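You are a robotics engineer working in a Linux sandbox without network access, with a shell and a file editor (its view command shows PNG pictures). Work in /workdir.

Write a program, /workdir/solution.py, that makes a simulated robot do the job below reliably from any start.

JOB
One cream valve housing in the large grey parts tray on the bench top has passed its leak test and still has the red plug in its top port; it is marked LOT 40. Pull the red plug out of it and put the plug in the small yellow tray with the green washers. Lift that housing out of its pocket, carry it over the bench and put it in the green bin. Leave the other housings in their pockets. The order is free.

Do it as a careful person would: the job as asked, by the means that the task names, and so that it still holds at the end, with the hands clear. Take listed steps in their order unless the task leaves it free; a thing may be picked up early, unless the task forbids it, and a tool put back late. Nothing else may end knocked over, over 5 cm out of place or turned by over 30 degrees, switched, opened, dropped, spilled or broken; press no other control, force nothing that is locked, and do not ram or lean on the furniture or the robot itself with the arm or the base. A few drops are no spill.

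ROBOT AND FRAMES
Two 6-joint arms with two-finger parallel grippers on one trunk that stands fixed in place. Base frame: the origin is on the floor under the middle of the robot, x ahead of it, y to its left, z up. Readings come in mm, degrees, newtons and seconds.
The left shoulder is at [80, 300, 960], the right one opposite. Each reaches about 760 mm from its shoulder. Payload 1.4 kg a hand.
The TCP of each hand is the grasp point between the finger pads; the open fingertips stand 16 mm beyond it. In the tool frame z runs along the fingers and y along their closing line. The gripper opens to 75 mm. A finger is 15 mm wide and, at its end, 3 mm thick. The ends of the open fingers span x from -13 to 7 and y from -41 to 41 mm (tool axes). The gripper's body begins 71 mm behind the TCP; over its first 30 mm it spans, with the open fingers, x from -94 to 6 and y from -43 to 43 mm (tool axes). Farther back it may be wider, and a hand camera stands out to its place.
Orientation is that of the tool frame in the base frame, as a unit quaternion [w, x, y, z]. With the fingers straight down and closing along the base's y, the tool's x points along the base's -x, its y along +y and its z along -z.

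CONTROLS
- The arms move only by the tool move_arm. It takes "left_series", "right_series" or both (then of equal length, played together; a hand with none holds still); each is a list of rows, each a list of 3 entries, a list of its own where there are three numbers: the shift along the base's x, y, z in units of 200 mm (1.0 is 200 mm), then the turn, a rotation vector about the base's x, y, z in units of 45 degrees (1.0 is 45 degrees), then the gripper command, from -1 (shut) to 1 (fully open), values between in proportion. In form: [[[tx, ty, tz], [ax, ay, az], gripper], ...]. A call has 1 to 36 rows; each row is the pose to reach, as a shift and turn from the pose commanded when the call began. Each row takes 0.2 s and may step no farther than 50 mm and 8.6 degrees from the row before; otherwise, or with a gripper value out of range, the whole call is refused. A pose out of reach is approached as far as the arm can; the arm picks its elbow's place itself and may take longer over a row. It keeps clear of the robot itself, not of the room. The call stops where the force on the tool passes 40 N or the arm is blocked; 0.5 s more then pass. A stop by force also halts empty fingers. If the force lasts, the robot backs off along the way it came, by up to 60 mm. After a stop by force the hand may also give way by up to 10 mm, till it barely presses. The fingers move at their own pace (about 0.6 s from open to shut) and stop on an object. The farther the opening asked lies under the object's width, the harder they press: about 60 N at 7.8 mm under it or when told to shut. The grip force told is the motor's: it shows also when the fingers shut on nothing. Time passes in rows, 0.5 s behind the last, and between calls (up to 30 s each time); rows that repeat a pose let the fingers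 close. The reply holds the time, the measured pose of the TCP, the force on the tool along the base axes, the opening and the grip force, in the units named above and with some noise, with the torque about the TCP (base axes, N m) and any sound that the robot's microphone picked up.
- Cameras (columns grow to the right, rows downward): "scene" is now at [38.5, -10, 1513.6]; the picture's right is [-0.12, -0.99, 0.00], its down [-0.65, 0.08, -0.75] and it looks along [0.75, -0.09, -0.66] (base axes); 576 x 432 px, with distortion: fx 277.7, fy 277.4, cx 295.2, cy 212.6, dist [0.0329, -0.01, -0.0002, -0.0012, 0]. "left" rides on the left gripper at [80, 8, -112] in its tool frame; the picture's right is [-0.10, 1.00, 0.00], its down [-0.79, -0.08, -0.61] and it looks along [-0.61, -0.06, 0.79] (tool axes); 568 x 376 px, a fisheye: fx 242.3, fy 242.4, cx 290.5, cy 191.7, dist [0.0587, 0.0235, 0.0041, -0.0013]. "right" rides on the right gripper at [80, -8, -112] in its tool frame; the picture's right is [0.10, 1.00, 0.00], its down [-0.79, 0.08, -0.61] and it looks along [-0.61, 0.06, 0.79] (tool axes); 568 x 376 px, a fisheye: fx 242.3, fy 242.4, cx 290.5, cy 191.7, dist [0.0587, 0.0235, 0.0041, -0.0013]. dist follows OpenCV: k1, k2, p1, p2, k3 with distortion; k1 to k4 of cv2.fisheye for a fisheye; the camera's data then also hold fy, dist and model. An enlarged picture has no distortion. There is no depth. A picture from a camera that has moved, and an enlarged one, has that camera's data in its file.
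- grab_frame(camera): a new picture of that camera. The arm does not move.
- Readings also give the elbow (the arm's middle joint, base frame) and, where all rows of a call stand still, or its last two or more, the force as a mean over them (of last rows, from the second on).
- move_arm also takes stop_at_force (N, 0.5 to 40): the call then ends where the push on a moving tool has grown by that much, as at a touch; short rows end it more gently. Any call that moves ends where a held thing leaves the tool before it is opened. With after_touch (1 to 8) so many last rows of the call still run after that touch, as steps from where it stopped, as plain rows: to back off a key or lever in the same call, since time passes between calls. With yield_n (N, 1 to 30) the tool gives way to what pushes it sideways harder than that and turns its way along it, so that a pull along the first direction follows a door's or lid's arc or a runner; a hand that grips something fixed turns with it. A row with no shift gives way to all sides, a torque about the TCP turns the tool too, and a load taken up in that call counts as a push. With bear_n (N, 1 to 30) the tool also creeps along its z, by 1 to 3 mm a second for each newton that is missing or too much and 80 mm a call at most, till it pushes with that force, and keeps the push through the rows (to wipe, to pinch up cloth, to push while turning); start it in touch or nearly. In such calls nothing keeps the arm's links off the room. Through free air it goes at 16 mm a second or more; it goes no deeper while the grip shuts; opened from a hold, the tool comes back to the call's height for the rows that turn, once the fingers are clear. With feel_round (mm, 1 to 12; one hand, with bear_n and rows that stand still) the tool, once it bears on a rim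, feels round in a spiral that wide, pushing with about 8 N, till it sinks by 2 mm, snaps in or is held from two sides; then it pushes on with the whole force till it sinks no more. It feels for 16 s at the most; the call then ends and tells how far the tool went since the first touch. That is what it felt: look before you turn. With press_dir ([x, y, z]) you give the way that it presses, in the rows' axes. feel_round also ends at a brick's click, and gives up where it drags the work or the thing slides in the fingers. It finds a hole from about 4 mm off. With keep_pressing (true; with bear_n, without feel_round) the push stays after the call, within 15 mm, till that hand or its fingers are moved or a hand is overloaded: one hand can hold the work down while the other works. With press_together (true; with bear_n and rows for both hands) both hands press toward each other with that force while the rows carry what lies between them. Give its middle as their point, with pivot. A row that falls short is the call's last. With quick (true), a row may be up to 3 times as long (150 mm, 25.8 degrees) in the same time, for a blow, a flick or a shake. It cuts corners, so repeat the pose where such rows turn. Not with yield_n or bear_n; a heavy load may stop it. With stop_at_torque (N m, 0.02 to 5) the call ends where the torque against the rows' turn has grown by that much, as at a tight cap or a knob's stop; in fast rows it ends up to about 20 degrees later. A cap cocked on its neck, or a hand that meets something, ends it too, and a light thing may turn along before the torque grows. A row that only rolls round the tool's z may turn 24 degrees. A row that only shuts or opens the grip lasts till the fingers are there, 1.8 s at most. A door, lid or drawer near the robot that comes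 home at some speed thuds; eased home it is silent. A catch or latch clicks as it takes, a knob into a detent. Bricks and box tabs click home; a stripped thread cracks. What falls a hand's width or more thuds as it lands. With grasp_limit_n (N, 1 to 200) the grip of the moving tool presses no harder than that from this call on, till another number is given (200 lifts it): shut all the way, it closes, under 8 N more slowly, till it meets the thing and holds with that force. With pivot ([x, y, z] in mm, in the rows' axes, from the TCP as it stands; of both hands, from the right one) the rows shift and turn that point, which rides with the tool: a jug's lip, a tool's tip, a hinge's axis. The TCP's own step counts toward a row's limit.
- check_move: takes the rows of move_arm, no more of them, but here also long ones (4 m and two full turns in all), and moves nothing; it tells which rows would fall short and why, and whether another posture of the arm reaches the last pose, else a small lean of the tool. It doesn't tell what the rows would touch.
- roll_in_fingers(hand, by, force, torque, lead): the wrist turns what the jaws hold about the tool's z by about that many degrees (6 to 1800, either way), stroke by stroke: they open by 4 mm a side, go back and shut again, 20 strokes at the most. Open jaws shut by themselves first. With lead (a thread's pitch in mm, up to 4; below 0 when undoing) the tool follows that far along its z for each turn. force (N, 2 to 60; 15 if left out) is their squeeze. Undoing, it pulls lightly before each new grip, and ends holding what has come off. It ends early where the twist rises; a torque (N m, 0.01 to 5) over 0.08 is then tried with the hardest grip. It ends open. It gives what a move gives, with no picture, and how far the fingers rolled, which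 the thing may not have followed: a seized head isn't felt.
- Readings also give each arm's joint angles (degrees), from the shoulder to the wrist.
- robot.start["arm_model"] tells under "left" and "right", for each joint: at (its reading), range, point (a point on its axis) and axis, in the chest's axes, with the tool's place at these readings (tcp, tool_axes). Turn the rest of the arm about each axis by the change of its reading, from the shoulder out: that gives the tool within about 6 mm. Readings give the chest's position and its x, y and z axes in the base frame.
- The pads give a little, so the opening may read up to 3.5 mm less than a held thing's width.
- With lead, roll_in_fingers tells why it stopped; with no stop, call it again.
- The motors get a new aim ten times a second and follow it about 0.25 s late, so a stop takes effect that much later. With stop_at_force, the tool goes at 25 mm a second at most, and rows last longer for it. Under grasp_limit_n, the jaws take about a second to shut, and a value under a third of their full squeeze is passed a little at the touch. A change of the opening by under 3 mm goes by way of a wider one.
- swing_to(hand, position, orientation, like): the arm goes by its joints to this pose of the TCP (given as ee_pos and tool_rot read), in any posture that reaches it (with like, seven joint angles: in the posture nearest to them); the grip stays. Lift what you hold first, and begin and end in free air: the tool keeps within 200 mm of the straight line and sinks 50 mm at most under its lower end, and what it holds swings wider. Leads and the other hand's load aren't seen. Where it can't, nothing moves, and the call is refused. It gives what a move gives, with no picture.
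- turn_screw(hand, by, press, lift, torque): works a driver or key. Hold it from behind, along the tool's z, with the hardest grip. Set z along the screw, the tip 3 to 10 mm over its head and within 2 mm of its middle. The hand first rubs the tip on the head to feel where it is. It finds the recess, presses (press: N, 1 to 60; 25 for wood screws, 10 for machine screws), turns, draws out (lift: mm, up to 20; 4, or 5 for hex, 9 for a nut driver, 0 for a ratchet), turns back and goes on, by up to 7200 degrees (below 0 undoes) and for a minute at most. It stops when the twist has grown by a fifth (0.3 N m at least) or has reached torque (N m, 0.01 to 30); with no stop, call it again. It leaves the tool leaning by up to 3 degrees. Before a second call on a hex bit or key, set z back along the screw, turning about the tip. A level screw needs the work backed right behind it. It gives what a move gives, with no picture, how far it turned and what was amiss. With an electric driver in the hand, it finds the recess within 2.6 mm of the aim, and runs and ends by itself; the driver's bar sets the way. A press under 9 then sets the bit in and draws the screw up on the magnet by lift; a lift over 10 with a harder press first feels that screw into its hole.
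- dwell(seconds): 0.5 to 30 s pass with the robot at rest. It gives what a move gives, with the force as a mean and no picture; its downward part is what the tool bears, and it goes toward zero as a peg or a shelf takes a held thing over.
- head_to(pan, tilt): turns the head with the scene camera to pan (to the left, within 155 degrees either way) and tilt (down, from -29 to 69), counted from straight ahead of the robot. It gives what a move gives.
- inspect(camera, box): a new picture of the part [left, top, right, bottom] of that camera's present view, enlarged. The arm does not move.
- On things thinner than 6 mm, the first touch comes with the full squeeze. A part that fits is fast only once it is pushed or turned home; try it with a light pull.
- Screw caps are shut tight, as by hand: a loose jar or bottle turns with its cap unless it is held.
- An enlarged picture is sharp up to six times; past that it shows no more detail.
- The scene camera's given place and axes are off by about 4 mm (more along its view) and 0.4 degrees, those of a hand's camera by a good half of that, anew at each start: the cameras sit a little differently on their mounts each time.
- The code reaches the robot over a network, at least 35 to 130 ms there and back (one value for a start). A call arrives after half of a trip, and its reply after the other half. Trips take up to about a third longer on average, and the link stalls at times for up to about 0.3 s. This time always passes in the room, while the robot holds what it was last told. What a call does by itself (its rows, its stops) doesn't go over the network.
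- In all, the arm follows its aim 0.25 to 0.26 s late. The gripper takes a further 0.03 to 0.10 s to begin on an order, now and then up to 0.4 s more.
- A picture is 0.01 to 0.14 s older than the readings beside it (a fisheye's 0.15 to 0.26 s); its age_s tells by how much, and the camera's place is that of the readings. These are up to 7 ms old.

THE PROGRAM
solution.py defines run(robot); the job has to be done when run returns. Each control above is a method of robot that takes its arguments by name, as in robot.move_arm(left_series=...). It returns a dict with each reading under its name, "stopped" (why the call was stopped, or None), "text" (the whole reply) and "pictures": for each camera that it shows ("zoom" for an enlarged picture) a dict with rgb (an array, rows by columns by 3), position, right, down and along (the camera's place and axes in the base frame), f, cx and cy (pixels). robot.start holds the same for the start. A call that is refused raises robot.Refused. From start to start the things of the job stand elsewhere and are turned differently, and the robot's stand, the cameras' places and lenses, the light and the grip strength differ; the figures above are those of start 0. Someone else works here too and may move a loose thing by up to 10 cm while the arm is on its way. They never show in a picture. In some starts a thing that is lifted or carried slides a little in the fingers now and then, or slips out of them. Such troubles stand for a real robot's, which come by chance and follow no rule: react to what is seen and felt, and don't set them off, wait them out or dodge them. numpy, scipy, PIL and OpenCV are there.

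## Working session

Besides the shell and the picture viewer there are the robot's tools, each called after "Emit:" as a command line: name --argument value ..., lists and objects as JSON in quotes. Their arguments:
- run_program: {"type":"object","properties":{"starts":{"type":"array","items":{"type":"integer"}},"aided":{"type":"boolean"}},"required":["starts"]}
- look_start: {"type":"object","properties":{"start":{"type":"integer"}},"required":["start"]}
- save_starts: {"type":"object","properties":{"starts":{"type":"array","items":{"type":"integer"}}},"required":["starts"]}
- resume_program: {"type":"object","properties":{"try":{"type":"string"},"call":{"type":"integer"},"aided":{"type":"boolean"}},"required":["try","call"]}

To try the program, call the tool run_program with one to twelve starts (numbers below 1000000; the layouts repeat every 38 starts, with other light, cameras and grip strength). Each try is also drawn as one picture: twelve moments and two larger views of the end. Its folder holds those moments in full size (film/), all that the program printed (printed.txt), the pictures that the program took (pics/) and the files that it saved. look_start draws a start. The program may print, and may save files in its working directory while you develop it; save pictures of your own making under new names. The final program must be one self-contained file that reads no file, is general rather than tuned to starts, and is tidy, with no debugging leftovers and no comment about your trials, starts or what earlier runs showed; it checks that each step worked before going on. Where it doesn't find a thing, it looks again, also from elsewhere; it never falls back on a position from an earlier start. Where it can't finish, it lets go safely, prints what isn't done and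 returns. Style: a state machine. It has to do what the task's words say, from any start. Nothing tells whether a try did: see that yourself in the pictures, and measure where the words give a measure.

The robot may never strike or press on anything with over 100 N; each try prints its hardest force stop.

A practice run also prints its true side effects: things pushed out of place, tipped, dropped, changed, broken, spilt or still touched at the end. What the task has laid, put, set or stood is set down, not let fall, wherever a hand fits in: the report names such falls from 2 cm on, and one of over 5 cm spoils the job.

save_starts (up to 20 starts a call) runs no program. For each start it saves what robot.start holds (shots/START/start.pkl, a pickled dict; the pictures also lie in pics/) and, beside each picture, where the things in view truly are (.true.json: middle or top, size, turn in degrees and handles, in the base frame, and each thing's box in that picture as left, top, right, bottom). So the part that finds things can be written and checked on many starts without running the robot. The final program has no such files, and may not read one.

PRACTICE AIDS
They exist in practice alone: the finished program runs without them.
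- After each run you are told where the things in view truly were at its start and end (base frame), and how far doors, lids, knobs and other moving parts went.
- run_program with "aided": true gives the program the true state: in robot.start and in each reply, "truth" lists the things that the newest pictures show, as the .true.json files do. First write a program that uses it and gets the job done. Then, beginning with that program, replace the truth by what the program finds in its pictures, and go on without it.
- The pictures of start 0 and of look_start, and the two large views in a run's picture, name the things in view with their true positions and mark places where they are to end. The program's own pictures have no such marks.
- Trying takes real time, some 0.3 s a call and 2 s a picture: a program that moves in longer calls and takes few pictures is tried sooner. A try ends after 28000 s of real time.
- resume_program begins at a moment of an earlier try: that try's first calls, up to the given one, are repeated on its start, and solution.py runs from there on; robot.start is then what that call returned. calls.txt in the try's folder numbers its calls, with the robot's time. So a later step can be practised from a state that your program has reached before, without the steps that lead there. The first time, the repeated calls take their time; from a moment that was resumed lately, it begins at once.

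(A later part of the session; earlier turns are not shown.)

```bash
cd /workdir && sed -n 1020,1530p solution.py
```

```text
        """A thing that is carried beyond this x is well over the bench."""
        return place(self.pocket)[0] - 80

    def things(self, without=None):
        solids = {'bin': BIN_BLOCK, 'tray': TRAY_BLOCK, 'housing': HOUSING, 'plug': PLUG}
        return self.neighbours + [(pose, solids[name]) for name, pose in self.poses.items() if name != without]

    def obstacles(self):
        return [(shift(Z * BENCH_HEIGHT), BENCH), *self.parts_tray, *self.things()]

    def free_spot(self, y, pull):
        """A place along the front of the bench with room round it for a load, drawn toward y."""
        spots = shift(np.outer(place(self.pocket)[1] + np.arange(65, -650, -15), Y) + X * (self.front + 55))
        gaps = clearance(spots, Z * (BENCH_HEIGHT + np.array([[15], [50]])), self.things(), 70)
        return place(spots[np.argmax(gaps - pull * abs(place(spots)[:, 1] - y))])[:2]

    def ground(self, point):
        """The height of what lies under a point."""
        point = np.r_[point[:2], BENCH_HEIGHT + PARTS_TRAY_HEIGHT / 2]
        on_tray = clearance(shift(point), np.zeros((1, 3)), self.parts_tray) < 0
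        return BENCH_HEIGHT + PARTS_TRAY_HEIGHT * on_tray

    def zoom(self, view, thing, guesses):
        return self.rig.zoom(view.name, apply(guesses, thing.solid.corners).reshape(-1, 3), 10)

    def spot_container(self, view, container):
        thing = container.thing
        for blob in view.blobs(thing.parts[0].colour, BENCH_HEIGHT + container.height, container.area)[:3]:
            guesses = shift(blob.mean(0) - Z * container.height) @ HEADINGS
            pose = locate(self.zoom(view, thing, guesses), thing, guesses, 60, LEVEL, standing=True, tries=4)
            if pose is not None:
                self.poses[thing.name] = pose
                return True

    def spot_pocketed(self, view):
        height = BENCH_HEIGHT + POCKET_HEIGHT + PLUG_SEAT[2, 3]
        for blob in sorted(view.blobs('red', height, 120, 1500), key=lambda blob: norm(blob.mean(0)))[:4]:
            guesses = shift(blob.mean(0)) @ HEADINGS @ inverse(PLUG_SEAT)
            close = self.zoom(view, POCKETED_HOUSING, guesses)
            pose = locate(close, POCKETED_HOUSING, guesses, 20, LEVEL, standing=True)
            if pose is not None:
                self.poses['housing'] = self.pocket = pose
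                self.map_neighbours(view)
                return True

    def map_neighbours(self, view):
        """Take the other cream things in line with the pocket, and the tray under them all, as obstacles."""
        self.neighbours, row = [], [0]
        for blob in view.blobs('cream', place(self.pocket)[2], 1500):
            blob = apply(inverse(self.pocket), blob)
            if abs(blob[:, 0].mean()) < 80 and abs(blob[:, 1].mean()) > 60 and blob[:, 1].mean() > -100:
                sides = np.percentile(blob[:, 1], [3, 97])
                self.neighbours.append((self.pocket, Solid([box(span(76), sides, span(POCKET_HEIGHT - 8))])))
                row += list(sides)
        heights = np.array([0, PARTS_TRAY_HEIGHT]) - POCKET_HEIGHT
        self.parts_tray = [(self.pocket, Solid([box((-116, 214), (min(row) - 78, max(row) + 78), heights)]))]

    def spot_stowed(self, view, container):
        pose = self.poses[container.thing.name]
        close = self.zoom(view, container.thing, pose)
        return close.shows_inside(pose, container.block, container.colour, container.content_area)

    def rest(self, solid, lies, eye, point):
        """Poses of a solid that lies on the bench in these ways, in line with the eye and a point."""
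        heights = self.ground(point) - solid.bottom(lies)
        return shift(eye + np.multiply.outer((heights - eye[2]) / (point - eye)[2], point - eye)) @ lies

    def spot_loose(self, view, thing, last_seen):
        """Find a thing that has fallen, however it lies. So many poses are tried that the fit has to be close."""
        size, eye = norm(np.ptp(thing.solid.corners, axis=0)), place(view.pose)
        view.mark('hidden', self.neighbours)
        blobs = view.blobs(thing.parts[0].colour, BENCH_HEIGHT + size / 4, size ** 2 / 25, size ** 2)
        near = sorted((norm((blob.mean(0) - last_seen)[:2]), *blob.mean(0)) for blob in blobs)
        for _, *middle in [entry for entry in near if entry[0] < FARTHEST_FALL][:3]:
            guesses = self.rest(thing.solid, LIES, eye, np.array(middle))
            close = self.zoom(view, thing, guesses)
            close.mark('hidden', self.neighbours)
            guesses = match(close, thing, guesses, size / 4, True)[:120]
            pose = locate(close, thing._replace(least_quality=.5), guesses, size / 8, [10] * 6, standing=True, tries=12)
            if pose is not None:
                strict = thing._replace(least_quality=.72, least_visible=.7)
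                pose = locate(close, strict, pose @ spin(12 * TWISTS), size / 8, [10] * 6, tries=10)
            if pose is not None:
                self.poses[thing.name] = self.rest(thing.solid, attitude(pose), eye, place(pose))
                return True


class Job:
    """The state machine: each state does one step, checks it and names the next.

    begin -> survey -> decide, which goes by what is held and what is in its place:
        pick_housing, pull_plug, hand_over, pick_plug -> decide
        stow_plug, stow_housing -> survey, which looks whether the thing is in its container
        report, once both things are
    A setback leads by back_out to decide, or by recover or put_down to survey; too many lead by give_up to report.
    """

    def __init__(self, robot):
        self.rig = Rig(robot)
        self.bench = Bench(self.rig)
        self.left, self.right = self.rig.hands
        self.plugged, self.lifted, self.stowed, self.laid = True, False, set(), set()
        self.setbacks, self.steps = Counter(), []

    def holder(self, name):
        return next((hand for hand in self.rig.hands if hand.load and hand.load.name == name), None)

    def step_due(self):
        if self.holder('plug'):
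            return 'stow_plug'
        if self.holder('housing') and self.plugged:
            return 'pull_plug'
        if self.holder('housing'):
            return 'stow_housing' if self.right.load else 'hand_over'
        if 'housing' not in self.stowed:
            return 'pick_housing'
        return 'report' if 'plug' in self.stowed else 'pick_plug'

    # ---- looking

    def scan(self, spot):
        """Look over the bench, from one angle after another and then by the free hands, till spot succeeds."""
        for hand in self.rig.hands:
            self.stand_by(hand)
        for gaze in GAZES:
            self.rig.turn_head(gaze)
            if spot(self.rig.look('scene')):
                return True
        for hand in self.rig.hands:
            if not hand.load:
                self.travel(hand, LOOKOUTS[hand.side])
                self.rig.call('dwell', seconds=.5)
                if spot(self.rig.look(hand.side)):
                    return True
                self.stand_by(hand)
        return False

    def track_down(self, thing, container):
        """Find out whether a thing that no hand holds is in its container, or else where it lies."""
        def spot(view):
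            if self.bench.spot_stowed(view, container):
                self.stowed.add(thing.name)
            elif self.bench.spot_loose(view, thing, last_seen):
                self.stowed.discard(thing.name)
            else:
                return False
            return True

        last_seen = self.rig.last_held.get(thing.name, place(self.bench.pocket))
        self.bench.poses.pop(thing.name, None)
        self.scan(spot)

    def sight(self, hand, thing, guesses, slack, spread, loyalty=.005):
        """Where a hand's camera sees a thing, in the frame of that arm's readings."""
        guesses = np.reshape(guesses, (-1, 4, 4))
        ray = unit(place(guesses[0]) - place(hand.pose @ hand.mount))
        guesses = np.concatenate([guesses, shift(np.outer(thing.depths, ray)) @ guesses[0]])
        for more in (1, 2.2):
            view = self.rig.zoom(hand.side, apply(guesses, thing.solid.corners).reshape(-1, 3), more * slack * .7)
            view.mark('alike', self.bench.neighbours)
            pose = locate(view, thing, guesses, more * slack, spread, tries=len(guesses), loyalty=loyalty)
            if pose is not None:
                return pose
        raise Setback(f'the {hand.side} camera does not find the {thing.name}')

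    def check_place(self, thing, seen):
        """A thing that is farther off than the readings can explain has been moved. That calls for
        a new survey, except for the bin: clearing the view would take the housing near the bench's end."""
        moved = norm(place(seen) - place(self.bench.poses[thing.name]))
        if moved > READING_ERROR + 6 * sum(self.setbacks.values()):
            self.bench.poses[thing.name] = seen
            remedy = 'back_out' if thing is GREEN_BIN else 'recover'
            raise Setback(f'the {thing.name} is no longer where it was', remedy)

    def check_hold(self, hand):
        """Measure how the load sits in the fingers, in case it has slid."""
        load, swings = hand.load._replace(least_quality=.58), turn(Y, np.array([0, 12, -20, 24, -36, 36]))
        try:
            pose = self.sight(hand, load, hand.pose @ swings @ hand.held, 12, (6, 6, 6, 1, 2, 1))
        except Setback:
            if not hand.load:
                raise
            pose = self.sight(hand, load, hand.pose @ spin(25 * TWISTS) @ hand.held, 20, (6, 6, 6, 8, 8, 8))
        hand.held = inverse(hand.pose) @ pose

    # ---- moving

    def travel(self, hand, goal):
        self.rig.travel(hand, goal, self.bench.obstacles(), hand.load and self.bench.front)

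    def stand_by(self, hand):
        """Take a hand out of the way and out of the view; a load stays over the bench."""
        if hand.load:
            spot = self.bench.free_spot(*ASIDE[hand.side])
            if norm(place(hand.pose @ hand.held)[:2] - spot) > 45:
                self.hover(hand, *spot)
        elif norm(place(hand.pose) - place(PARKED[hand.side])) > 40:
            self.travel(hand, PARKED[hand.side])

    def hover(self, hand, x, y):
        """Hold the load low and upright over a place, with the wrist on its own side
        and, while the plug is in, the tube toward the left hand."""
        def cost(pose):
            wrist = apply(pose @ inverse(hand.held), -200 * Z)[:, 1] * (1 if hand is self.left else -1)
            facing = 1 - pose[:, :3, 0] @ turn(Z, -25)[:3, 0]
            return place(pose)[:, 2] / 40 + tilt_of(pose) / 15 + 3 * ramp(wrist, 250, 0) + 8 * facing * self.plugged

        region = [(x - 20, x + 20), (y - 12, y + 12), BENCH_HEIGHT + np.array([50, 250])]
        self.travel(hand, plan_holding(hand, region, self.bench.obstacles(), cost)[0] @ inverse(hand.held))

    def steer(self, hand, thing, pose, station, first):
        """Bring a hand to a station near a thing, by its camera; the first station is only a place
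        to look from. Returns the thing's pose."""
        for _ in range(3):
            if not first or hand.room(pose @ station) > 0:
                self.rig.settle(hand, pose @ station, 8 if first else 3)
            seen = self.sight(hand, thing, pose @ TILTS, 45 if first else 15, (15, 15, 15, 5, 5, 5))
            error, pose = norm(place(seen @ station) - place(pose @ station)), seen
            if error < (18 if first else 7):
                break
        return pose

    def approach(self, plan, thing, pose):
        plan.hand.opening = plan.grasp.opening
        self.travel(plan.hand, pose @ plan.stations[0])
        return self.steer(plan.hand, thing, pose, plan.stations[0], True)

    def seize(self, plan, thing, pose):
        """Go on from the first station to the last, and shut the fingers there. Returns the thing's pose."""
        _, hand, grasp, stations = plan
        for behind, station in zip(stations, stations[1:-1]):
            hand.trail.append(pose @ behind)
            pose = self.steer(hand, thing, pose, station, False)
        hand.trail.append(pose @ stations[-2])
        self.rig.settle(hand, pose @ stations[-1], 1.2, pace=10)
        self.rig.grip(hand, 0)
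        if not grasp.widths[0] < hand.width < grasp.widths[1]:
            self.rig.grip(hand, grasp.opening)
            raise Setback(f'the {hand.side} hand missed its hold on the {thing.name}', 'back_out')
        hand.held, hand.ajar, hand.trail = inverse(grasp.pose), grasp.opening, []
        return pose

    def needs(self, hand, thing):
        """The places that the other hand will need once this one holds the thing."""
        tab = TABS[0 if hand is self.left else 1]
        choices = [[tab]] * self.plugged + [TAKEOVERS['right']] * (thing.name == 'housing' and hand is self.left)
        return [[(grasp.pose, self.rig.other(hand).solid(grasp.opening)) for grasp in grasps] for grasps in choices]

    def plan_pick(self, thing, favourite):
        pose = self.bench.poses[thing.name]
        obstacles = self.bench.obstacles()
        if thing.name == 'housing' and not self.setbacks['pick_housing'] > 1:
            stations = TUBE.pose @ back([110, 45, 0])
            path = np.concatenate([pose @ stations, [shift(Z * 45) @ pose @ TUBE.pose]])
            quality = rate_approach(self.left, TUBE.opening, path, obstacles)
            if quality > 3 or not self.lifted:
                return Plan(quality, self.left, TUBE, stations)
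        plans = [plan_site(hand, site, pose, obstacles, self.needs(hand, thing))
                 for hand in self.rig.hands for site in SITES[thing.name]]
        best = max(plans, key=lambda plan: plan.quality + 2 * (plan.hand is favourite and plan.quality > 2))
        if best.quality < -3:
            raise Setback(f'no hand can get at the {thing.name}')
        return best

    def pick(self, thing, look, favourite):
        """Take up a thing that looks like this where it lies."""
        if thing.name not in self.bench.poses:
            raise Setback(f'the {thing.name} is nowhere to be seen')
        plan = self.plan_pick(thing, favourite)
        hand = plan.hand
        pose = self.approach(plan, look, self.bench.poses[thing.name])
        self.check_place(thing, pose)
        pose = self.seize(plan, look, pose)
        hand.load, self.lifted = thing, True
        del self.bench.poses[thing.name]
        lifts = shift(np.outer(np.arange(80, 30, -5), Z)) @ hand.pose
        self.rig.move(hand, lifts[np.argmax(np.minimum(hand.room(lifts), 5))], pace=12)
        if hand.width < plan.grasp.widths[0]:
            self.lay_down(hand, pose @ plan.stations[0])
            raise Setback(f'the {thing.name} slid to the fingertips and was put back')
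        self.check_hold(hand)

    def meet(self, holder, options, overlap, strain, after):
        """Bring the held housing to where the other hand can take one of the (grasp, stations) options.
        The rough shapes of the hands may overlap that much. The holder must also reach the strained
        pose, and the helper the pose after the grasp."""
        helper, front = self.rig.other(holder), self.bench.front
        region = [(front + 30, front + 130), (-60, 220), BENCH_HEIGHT + np.array([90, 280])]

        def cost(pose):
            over_tray = ramp(norm(place(pose)[:, :2] - place(self.bench.poses['tray'])[:2]), 160, 80)
            return (place(pose)[:, 2] - BENCH_HEIGHT) / 40 + tilt_of(pose) / 40 + 6 * over_tray

        self.stand_by(helper)
        self.check_hold(holder)
        best, meeting = Plan(0, None, None, None), None
        for grasp, stations in options:
            gap = clearance(stations, helper.solid(grasp.opening).skin(16), [(inverse(holder.held), holder.solid())])
            leeway = 2 * (gap.min() + overlap)
            if best.quality < min(leeway, 20):
                pose, quality = plan_holding(holder, region, self.bench.obstacles(), cost, [np.eye(4), strain],
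                                             helper, [stations[0], stations[-1], after @ stations[-1]])
                if quality > 10 and min(quality, leeway) > best.quality:
                    best, meeting = Plan(min(quality, leeway), helper, grasp, stations), pose
        if meeting is None:
            raise Setback('there is no place where the hands can meet', 'put_down')
        self.travel(holder, meeting @ inverse(holder.held))
        self.rig.settle(holder, meeting @ inverse(holder.held), 8)
        return best

    def way_in(self, hand, container, target):
        """The way down into a container; what stands round it is as far off the readings as it is."""
        name = container.thing.name
        offset = shift(place(target) - place(self.bench.poses[name]))
        others = [(offset @ pose, solid) for pose, solid in self.bench.parts_tray + self.bench.things(without=name)]
        path, quality = plan_descent(hand, self.rig.other(hand), container, target, others)
        if quality < -3 * self.setbacks['stow_' + container.content]:
            raise Setback(f'the {hand.side} hand cannot get into the {name}',
                          'hand_over' if container is BIN_GOAL else 'put_down')
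        return path

    def set_down(self, hand, container):
        """Carry the load to a container, lower it by the hand's camera, let go and come back out."""
        thing = container.thing
        target = self.bench.poses[thing.name]
        self.travel(hand, target @ self.way_in(hand, container, target)[0])
        self.check_hold(hand)
        target = self.sight(hand, thing, [target, target @ turn(Z, 180)], 60, (25, 25, 25, 5, 5, 10), loyalty=0)
        self.check_place(thing, target)
        path = self.way_in(hand, container, target)
        if norm(step_between(hand.pose, target @ path[0])[3:]) > 30:
            self.travel(hand, target @ path[0])
        for station in path[:-1]:
            self.rig.settle(hand, target @ station, 3)
            hand.trail.append(hand.pose)
            target = self.sight(hand, thing._replace(least_quality=.55), target, 15, (8, 8, 8, 2, 2, 3))
        self.check_hold(hand)
        sag = container.floor - hand.load.solid.bottom(path[-1] @ hand.held)
        self.rig.settle(hand, target @ shift(Z * (sag + 8)) @ path[-1], 2.5, pace=10, shortfall=container.feel)
        self.rig.lower(hand, 8 + container.feel)
        self.rig.release(hand, min(hand.width + 14, OPEN))
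        self.laid.add(container.content)
        self.rig.withdraw(hand)

    def lay_down(self, hand, way_out):
        """Lower the load till it stands, let go and leave for the pose way_out."""
        hand.trail = [way_out]
        self.rig.lower(hand, hand.load.solid.bottom(hand.pose @ hand.held) - BENCH_HEIGHT + READING_ERROR)
        self.rig.release(hand, hand.ajar)
        self.rig.withdraw(hand)

    def unload(self, hand):
        """Set a hand's load, if it has one, down on the bench, where both hands can get at it."""
        if hand.load:
            self.hover(hand, *self.bench.free_spot(*BETWEEN_HANDS))
            self.lay_down(hand, hand.pose)

    # ---- the states

    def begin(self):
        """Raise both hands above the bench."""
        for hand in self.rig.hands:
            _, y, z = place(hand.pose)
            self.rig.move(hand, shift([260, y, max(z, BENCH_HEIGHT + 130)]) @ attitude(hand.pose), pace=40)
        return 'survey'

    def survey(self):
        """Find the containers, and whatever no hand holds."""
        for container in (TRAY_GOAL, BIN_GOAL):
            name = container.thing.name
            if not self.scan(lambda view: self.bench.spot_container(view, container)) and name not in self.bench.poses:
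                raise Setback(f'the {name} is nowhere to be seen')
        if not self.lifted:
            if not self.scan(self.bench.spot_pocketed):
                raise Setback('no housing with a red plug is to be seen')
        elif not self.holder('housing'):
            self.track_down(ANY_HOUSING, BIN_GOAL)
        if not self.plugged and not self.holder('plug'):
            self.track_down(RED_PLUG, TRAY_GOAL)
        return 'decide'

    def decide(self):
        """Take the step that is due, unless it has led nowhere time and again with the present hold."""
        step = self.step_due()
        if self.steps[-TRIES_PER_HOLD:] == [step] * TRIES_PER_HOLD and (self.left.load or self.right.load):
            step = 'put_down'
        self.steps.append(step)
        return step if len(self.steps) < MOST_STEPS else 'give_up'

    def pick_housing(self):
        """Lift the housing out of its pocket, or from where it has fallen."""
        look = ANY_HOUSING if self.lifted else POCKETED_HOUSING
        self.pick(ANY_HOUSING, look, self.left if self.plugged else self.right)
        return 'decide'

    def pick_plug(self):
        """Take up a plug that lies loose."""
        self.pick(RED_PLUG, RED_PLUG, self.right)
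        return 'decide'

    def pull_plug(self):
        """Pinch the tab of the plug in the held housing with the free hand, and pull."""
        holder = self.holder('housing')
        options = [(tab, shift(np.outer([20, 10, 6, 0], Z)) @ tab.pose @ back([75, 30, 12, 0])) for tab in TABS]
        plan = self.meet(holder, options, 6, shift(-Z * 80), shift(Z * 80))
        puller = plan.hand
        pose = self.approach(plan, ANY_HOUSING, holder.pose @ holder.held)
        port = self.rig.zoom(puller.side, apply(pose, SEATED_PLUG.corners), 20)
        if port.area(port.mask('red').sum(), place(pose)) < 40:
            self.plugged = False
            raise Setback('the plug has already left its port')
        pose = self.seize(plan, PLUGGED_HOUSING, pose)
        puller.trail = [pose @ plan.stations[0]]
        try:
            self.tug(holder, puller, pose[:3, 2])
        except Setback:
            with suppress(Setback):
                self.rig.grip(puller, plan.grasp.opening)
            raise
        self.plugged = False
        puller.load, puller.held, puller.trail = RED_PLUG, puller.held @ PLUG_SEAT, []
        self.rig.move(puller, shift(25 * pose[:3, 2]) @ puller.pose @ back(50))
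        self.check_hold(puller)
        return 'decide'

    def tug(self, holder, puller, axis):
        """Draw the hands apart along the port's axis till the plug is out."""
        goals = {holder: shift(-9 * axis) @ holder.pose, puller: shift(11 * axis) @ puller.pose}
        apart = (place(puller.pose) - place(holder.pose)) @ axis
        strains = {hand: np.zeros(6) for hand in goals}
        for _ in range(13):
            steps = {hand: step_between(hand.pose, goal) for hand, goal in goals.items()}
            strains = {hand: strains[hand] + step for hand, step in steps.items()}
            self.rig.drive({hand: np.outer([.5, 1], step) for hand, step in steps.items()})
            if puller.width < LEAST_WIDTH['plug']:
                raise Setback('the fingers slid off the plug')
            if (place(puller.pose) - place(holder.pose)) @ axis > apart + 18:
                return
        self.rig.drive({hand: np.outer(np.linspace(0, -1, 16), strain) for hand, strain in strains.items()})
        raise Setback('the plug does not come out')

    def stow_plug(self):
        hand = self.holder('plug')
        self.stand_by(self.rig.other(hand))
        self.set_down(hand, TRAY_GOAL)
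        return 'survey'

    def hand_over(self):
        """Pass the housing to the other hand."""
        giver = self.holder('housing')
        options = [(grasp, grasp.pose @ back([95, 45, 0])) for grasp in TAKEOVERS[self.rig.other(giver).side]]
        plan = self.meet(giver, options, 0, inverse(giver.held) @ back(70) @ giver.held, np.eye(4))
        self.seize(plan, ANY_HOUSING, self.approach(plan, ANY_HOUSING, giver.pose @ giver.held))
        plan.hand.load, giver.trail = ANY_HOUSING, [giver.pose @ back(75)]
        self.rig.release(giver, giver.ajar)
        self.rig.withdraw(giver)
        self.stand_by(giver)
        self.check_hold(plan.hand)
        return 'decide'

    def stow_housing(self):
        self.set_down(self.right, BIN_GOAL)
        return 'survey'

    def back_out(self):
        """Back out of any tight place, to try again."""
        for hand in self.rig.hands:
            self.rig.withdraw(hand)
        return 'decide'

    def recover(self):
        """Back out, to look anew where things are."""
        self.back_out()
        return 'survey'

    def put_down(self):
        """Put down what is held awkwardly, so that it can be taken up anew."""
        self.unload(self.holder('plug') or self.holder('housing'))
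        return 'survey'

    def give_up(self):
        """Set down what is held, and take the hands clear."""
        for step in (self.rig.withdraw, self.stand_by, self.unload, self.stand_by):
            for hand in self.rig.hands:
                with suppress(*TROUBLES):
                    step(hand)
        return 'report'

    def report(self):
        left_over = [text for text, pending in (
            ('the plug is still in the housing', self.plugged),
            ('the plug was not seen in the yellow tray', 'plug' not in self.stowed),
            ('the housing was not seen in the green bin', 'housing' not in self.stowed)) if pending]
        for name in self.stowed - self.laid:
            print(f'The {name} fell into its place and was not set down')
        print('Not done: ' + '; '.join(left_over) if left_over else 'Done: plug in the tray, housing in the bin')

    def run(self):
        state = 'begin'
        while state:
            try:
                state = getattr(self, state)()
            except TROUBLES as trouble:
                print(f'{state}: {trouble}')
                self.setbacks[state] += 1
                spent = self.setbacks[state] >= TRIES_PER_STATE or sum(self.setbacks.values()) >= TRIES_IN_ALL
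                state = 'give_up' if spent else getattr(trouble, 'remedy', 'recover')


def run(robot):
    Job(robot).run()
```

```bash
cd /workdir && awk 'length>120{print FILENAME": "FNR": "length}' solution.py; python3 -m pyflakes solution.py 2>&1 | head; grep -nE "open\(|truth|pickle|imwrite|trace|\.save|savez|start [0-9]|trial" solution.py | head; python3 - <<'E'
import ast,re,collections
src=open('/workdir/solution.py').read()
t=ast.parse(src)
names=[]
for n in ast.walk(t):
    if isinstance(n,(ast.FunctionDef,ast.ClassDef)): names.append(n.name)
for n in t.body:
    if isinstance(n,ast.Assign):
        for tg in n.targets:
            for m in ast.walk(tg):
                if isinstance(m,ast.Name): names.append(m.id)
for nm in names:
    c=len(re.findall(r'\b'+nm+r'\b',src))
    if c<2: print('unused',nm)
E
md5sum solution.py; cp solution.py dev/final_v1.py
```

```text
python3.13: No module named pyflakes
613:    trials = RANDOM.uniform(low, high, (60 * count, len(low)))
614:    best, scores = trials[:0], np.zeros(0)
616:        trials = trials[np.argsort(-rough(trials), kind='stable')[:count * (1 if stage else 3)]]
617:        best, scores = np.vstack([best, trials]), np.r_[scores, fine(trials)]
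621:        trials = np.clip(RANDOM.choice(best, 2 * count) + scatter, low, high)
df30e8986a7ad27a0a5f14160f312657  solution.py
```

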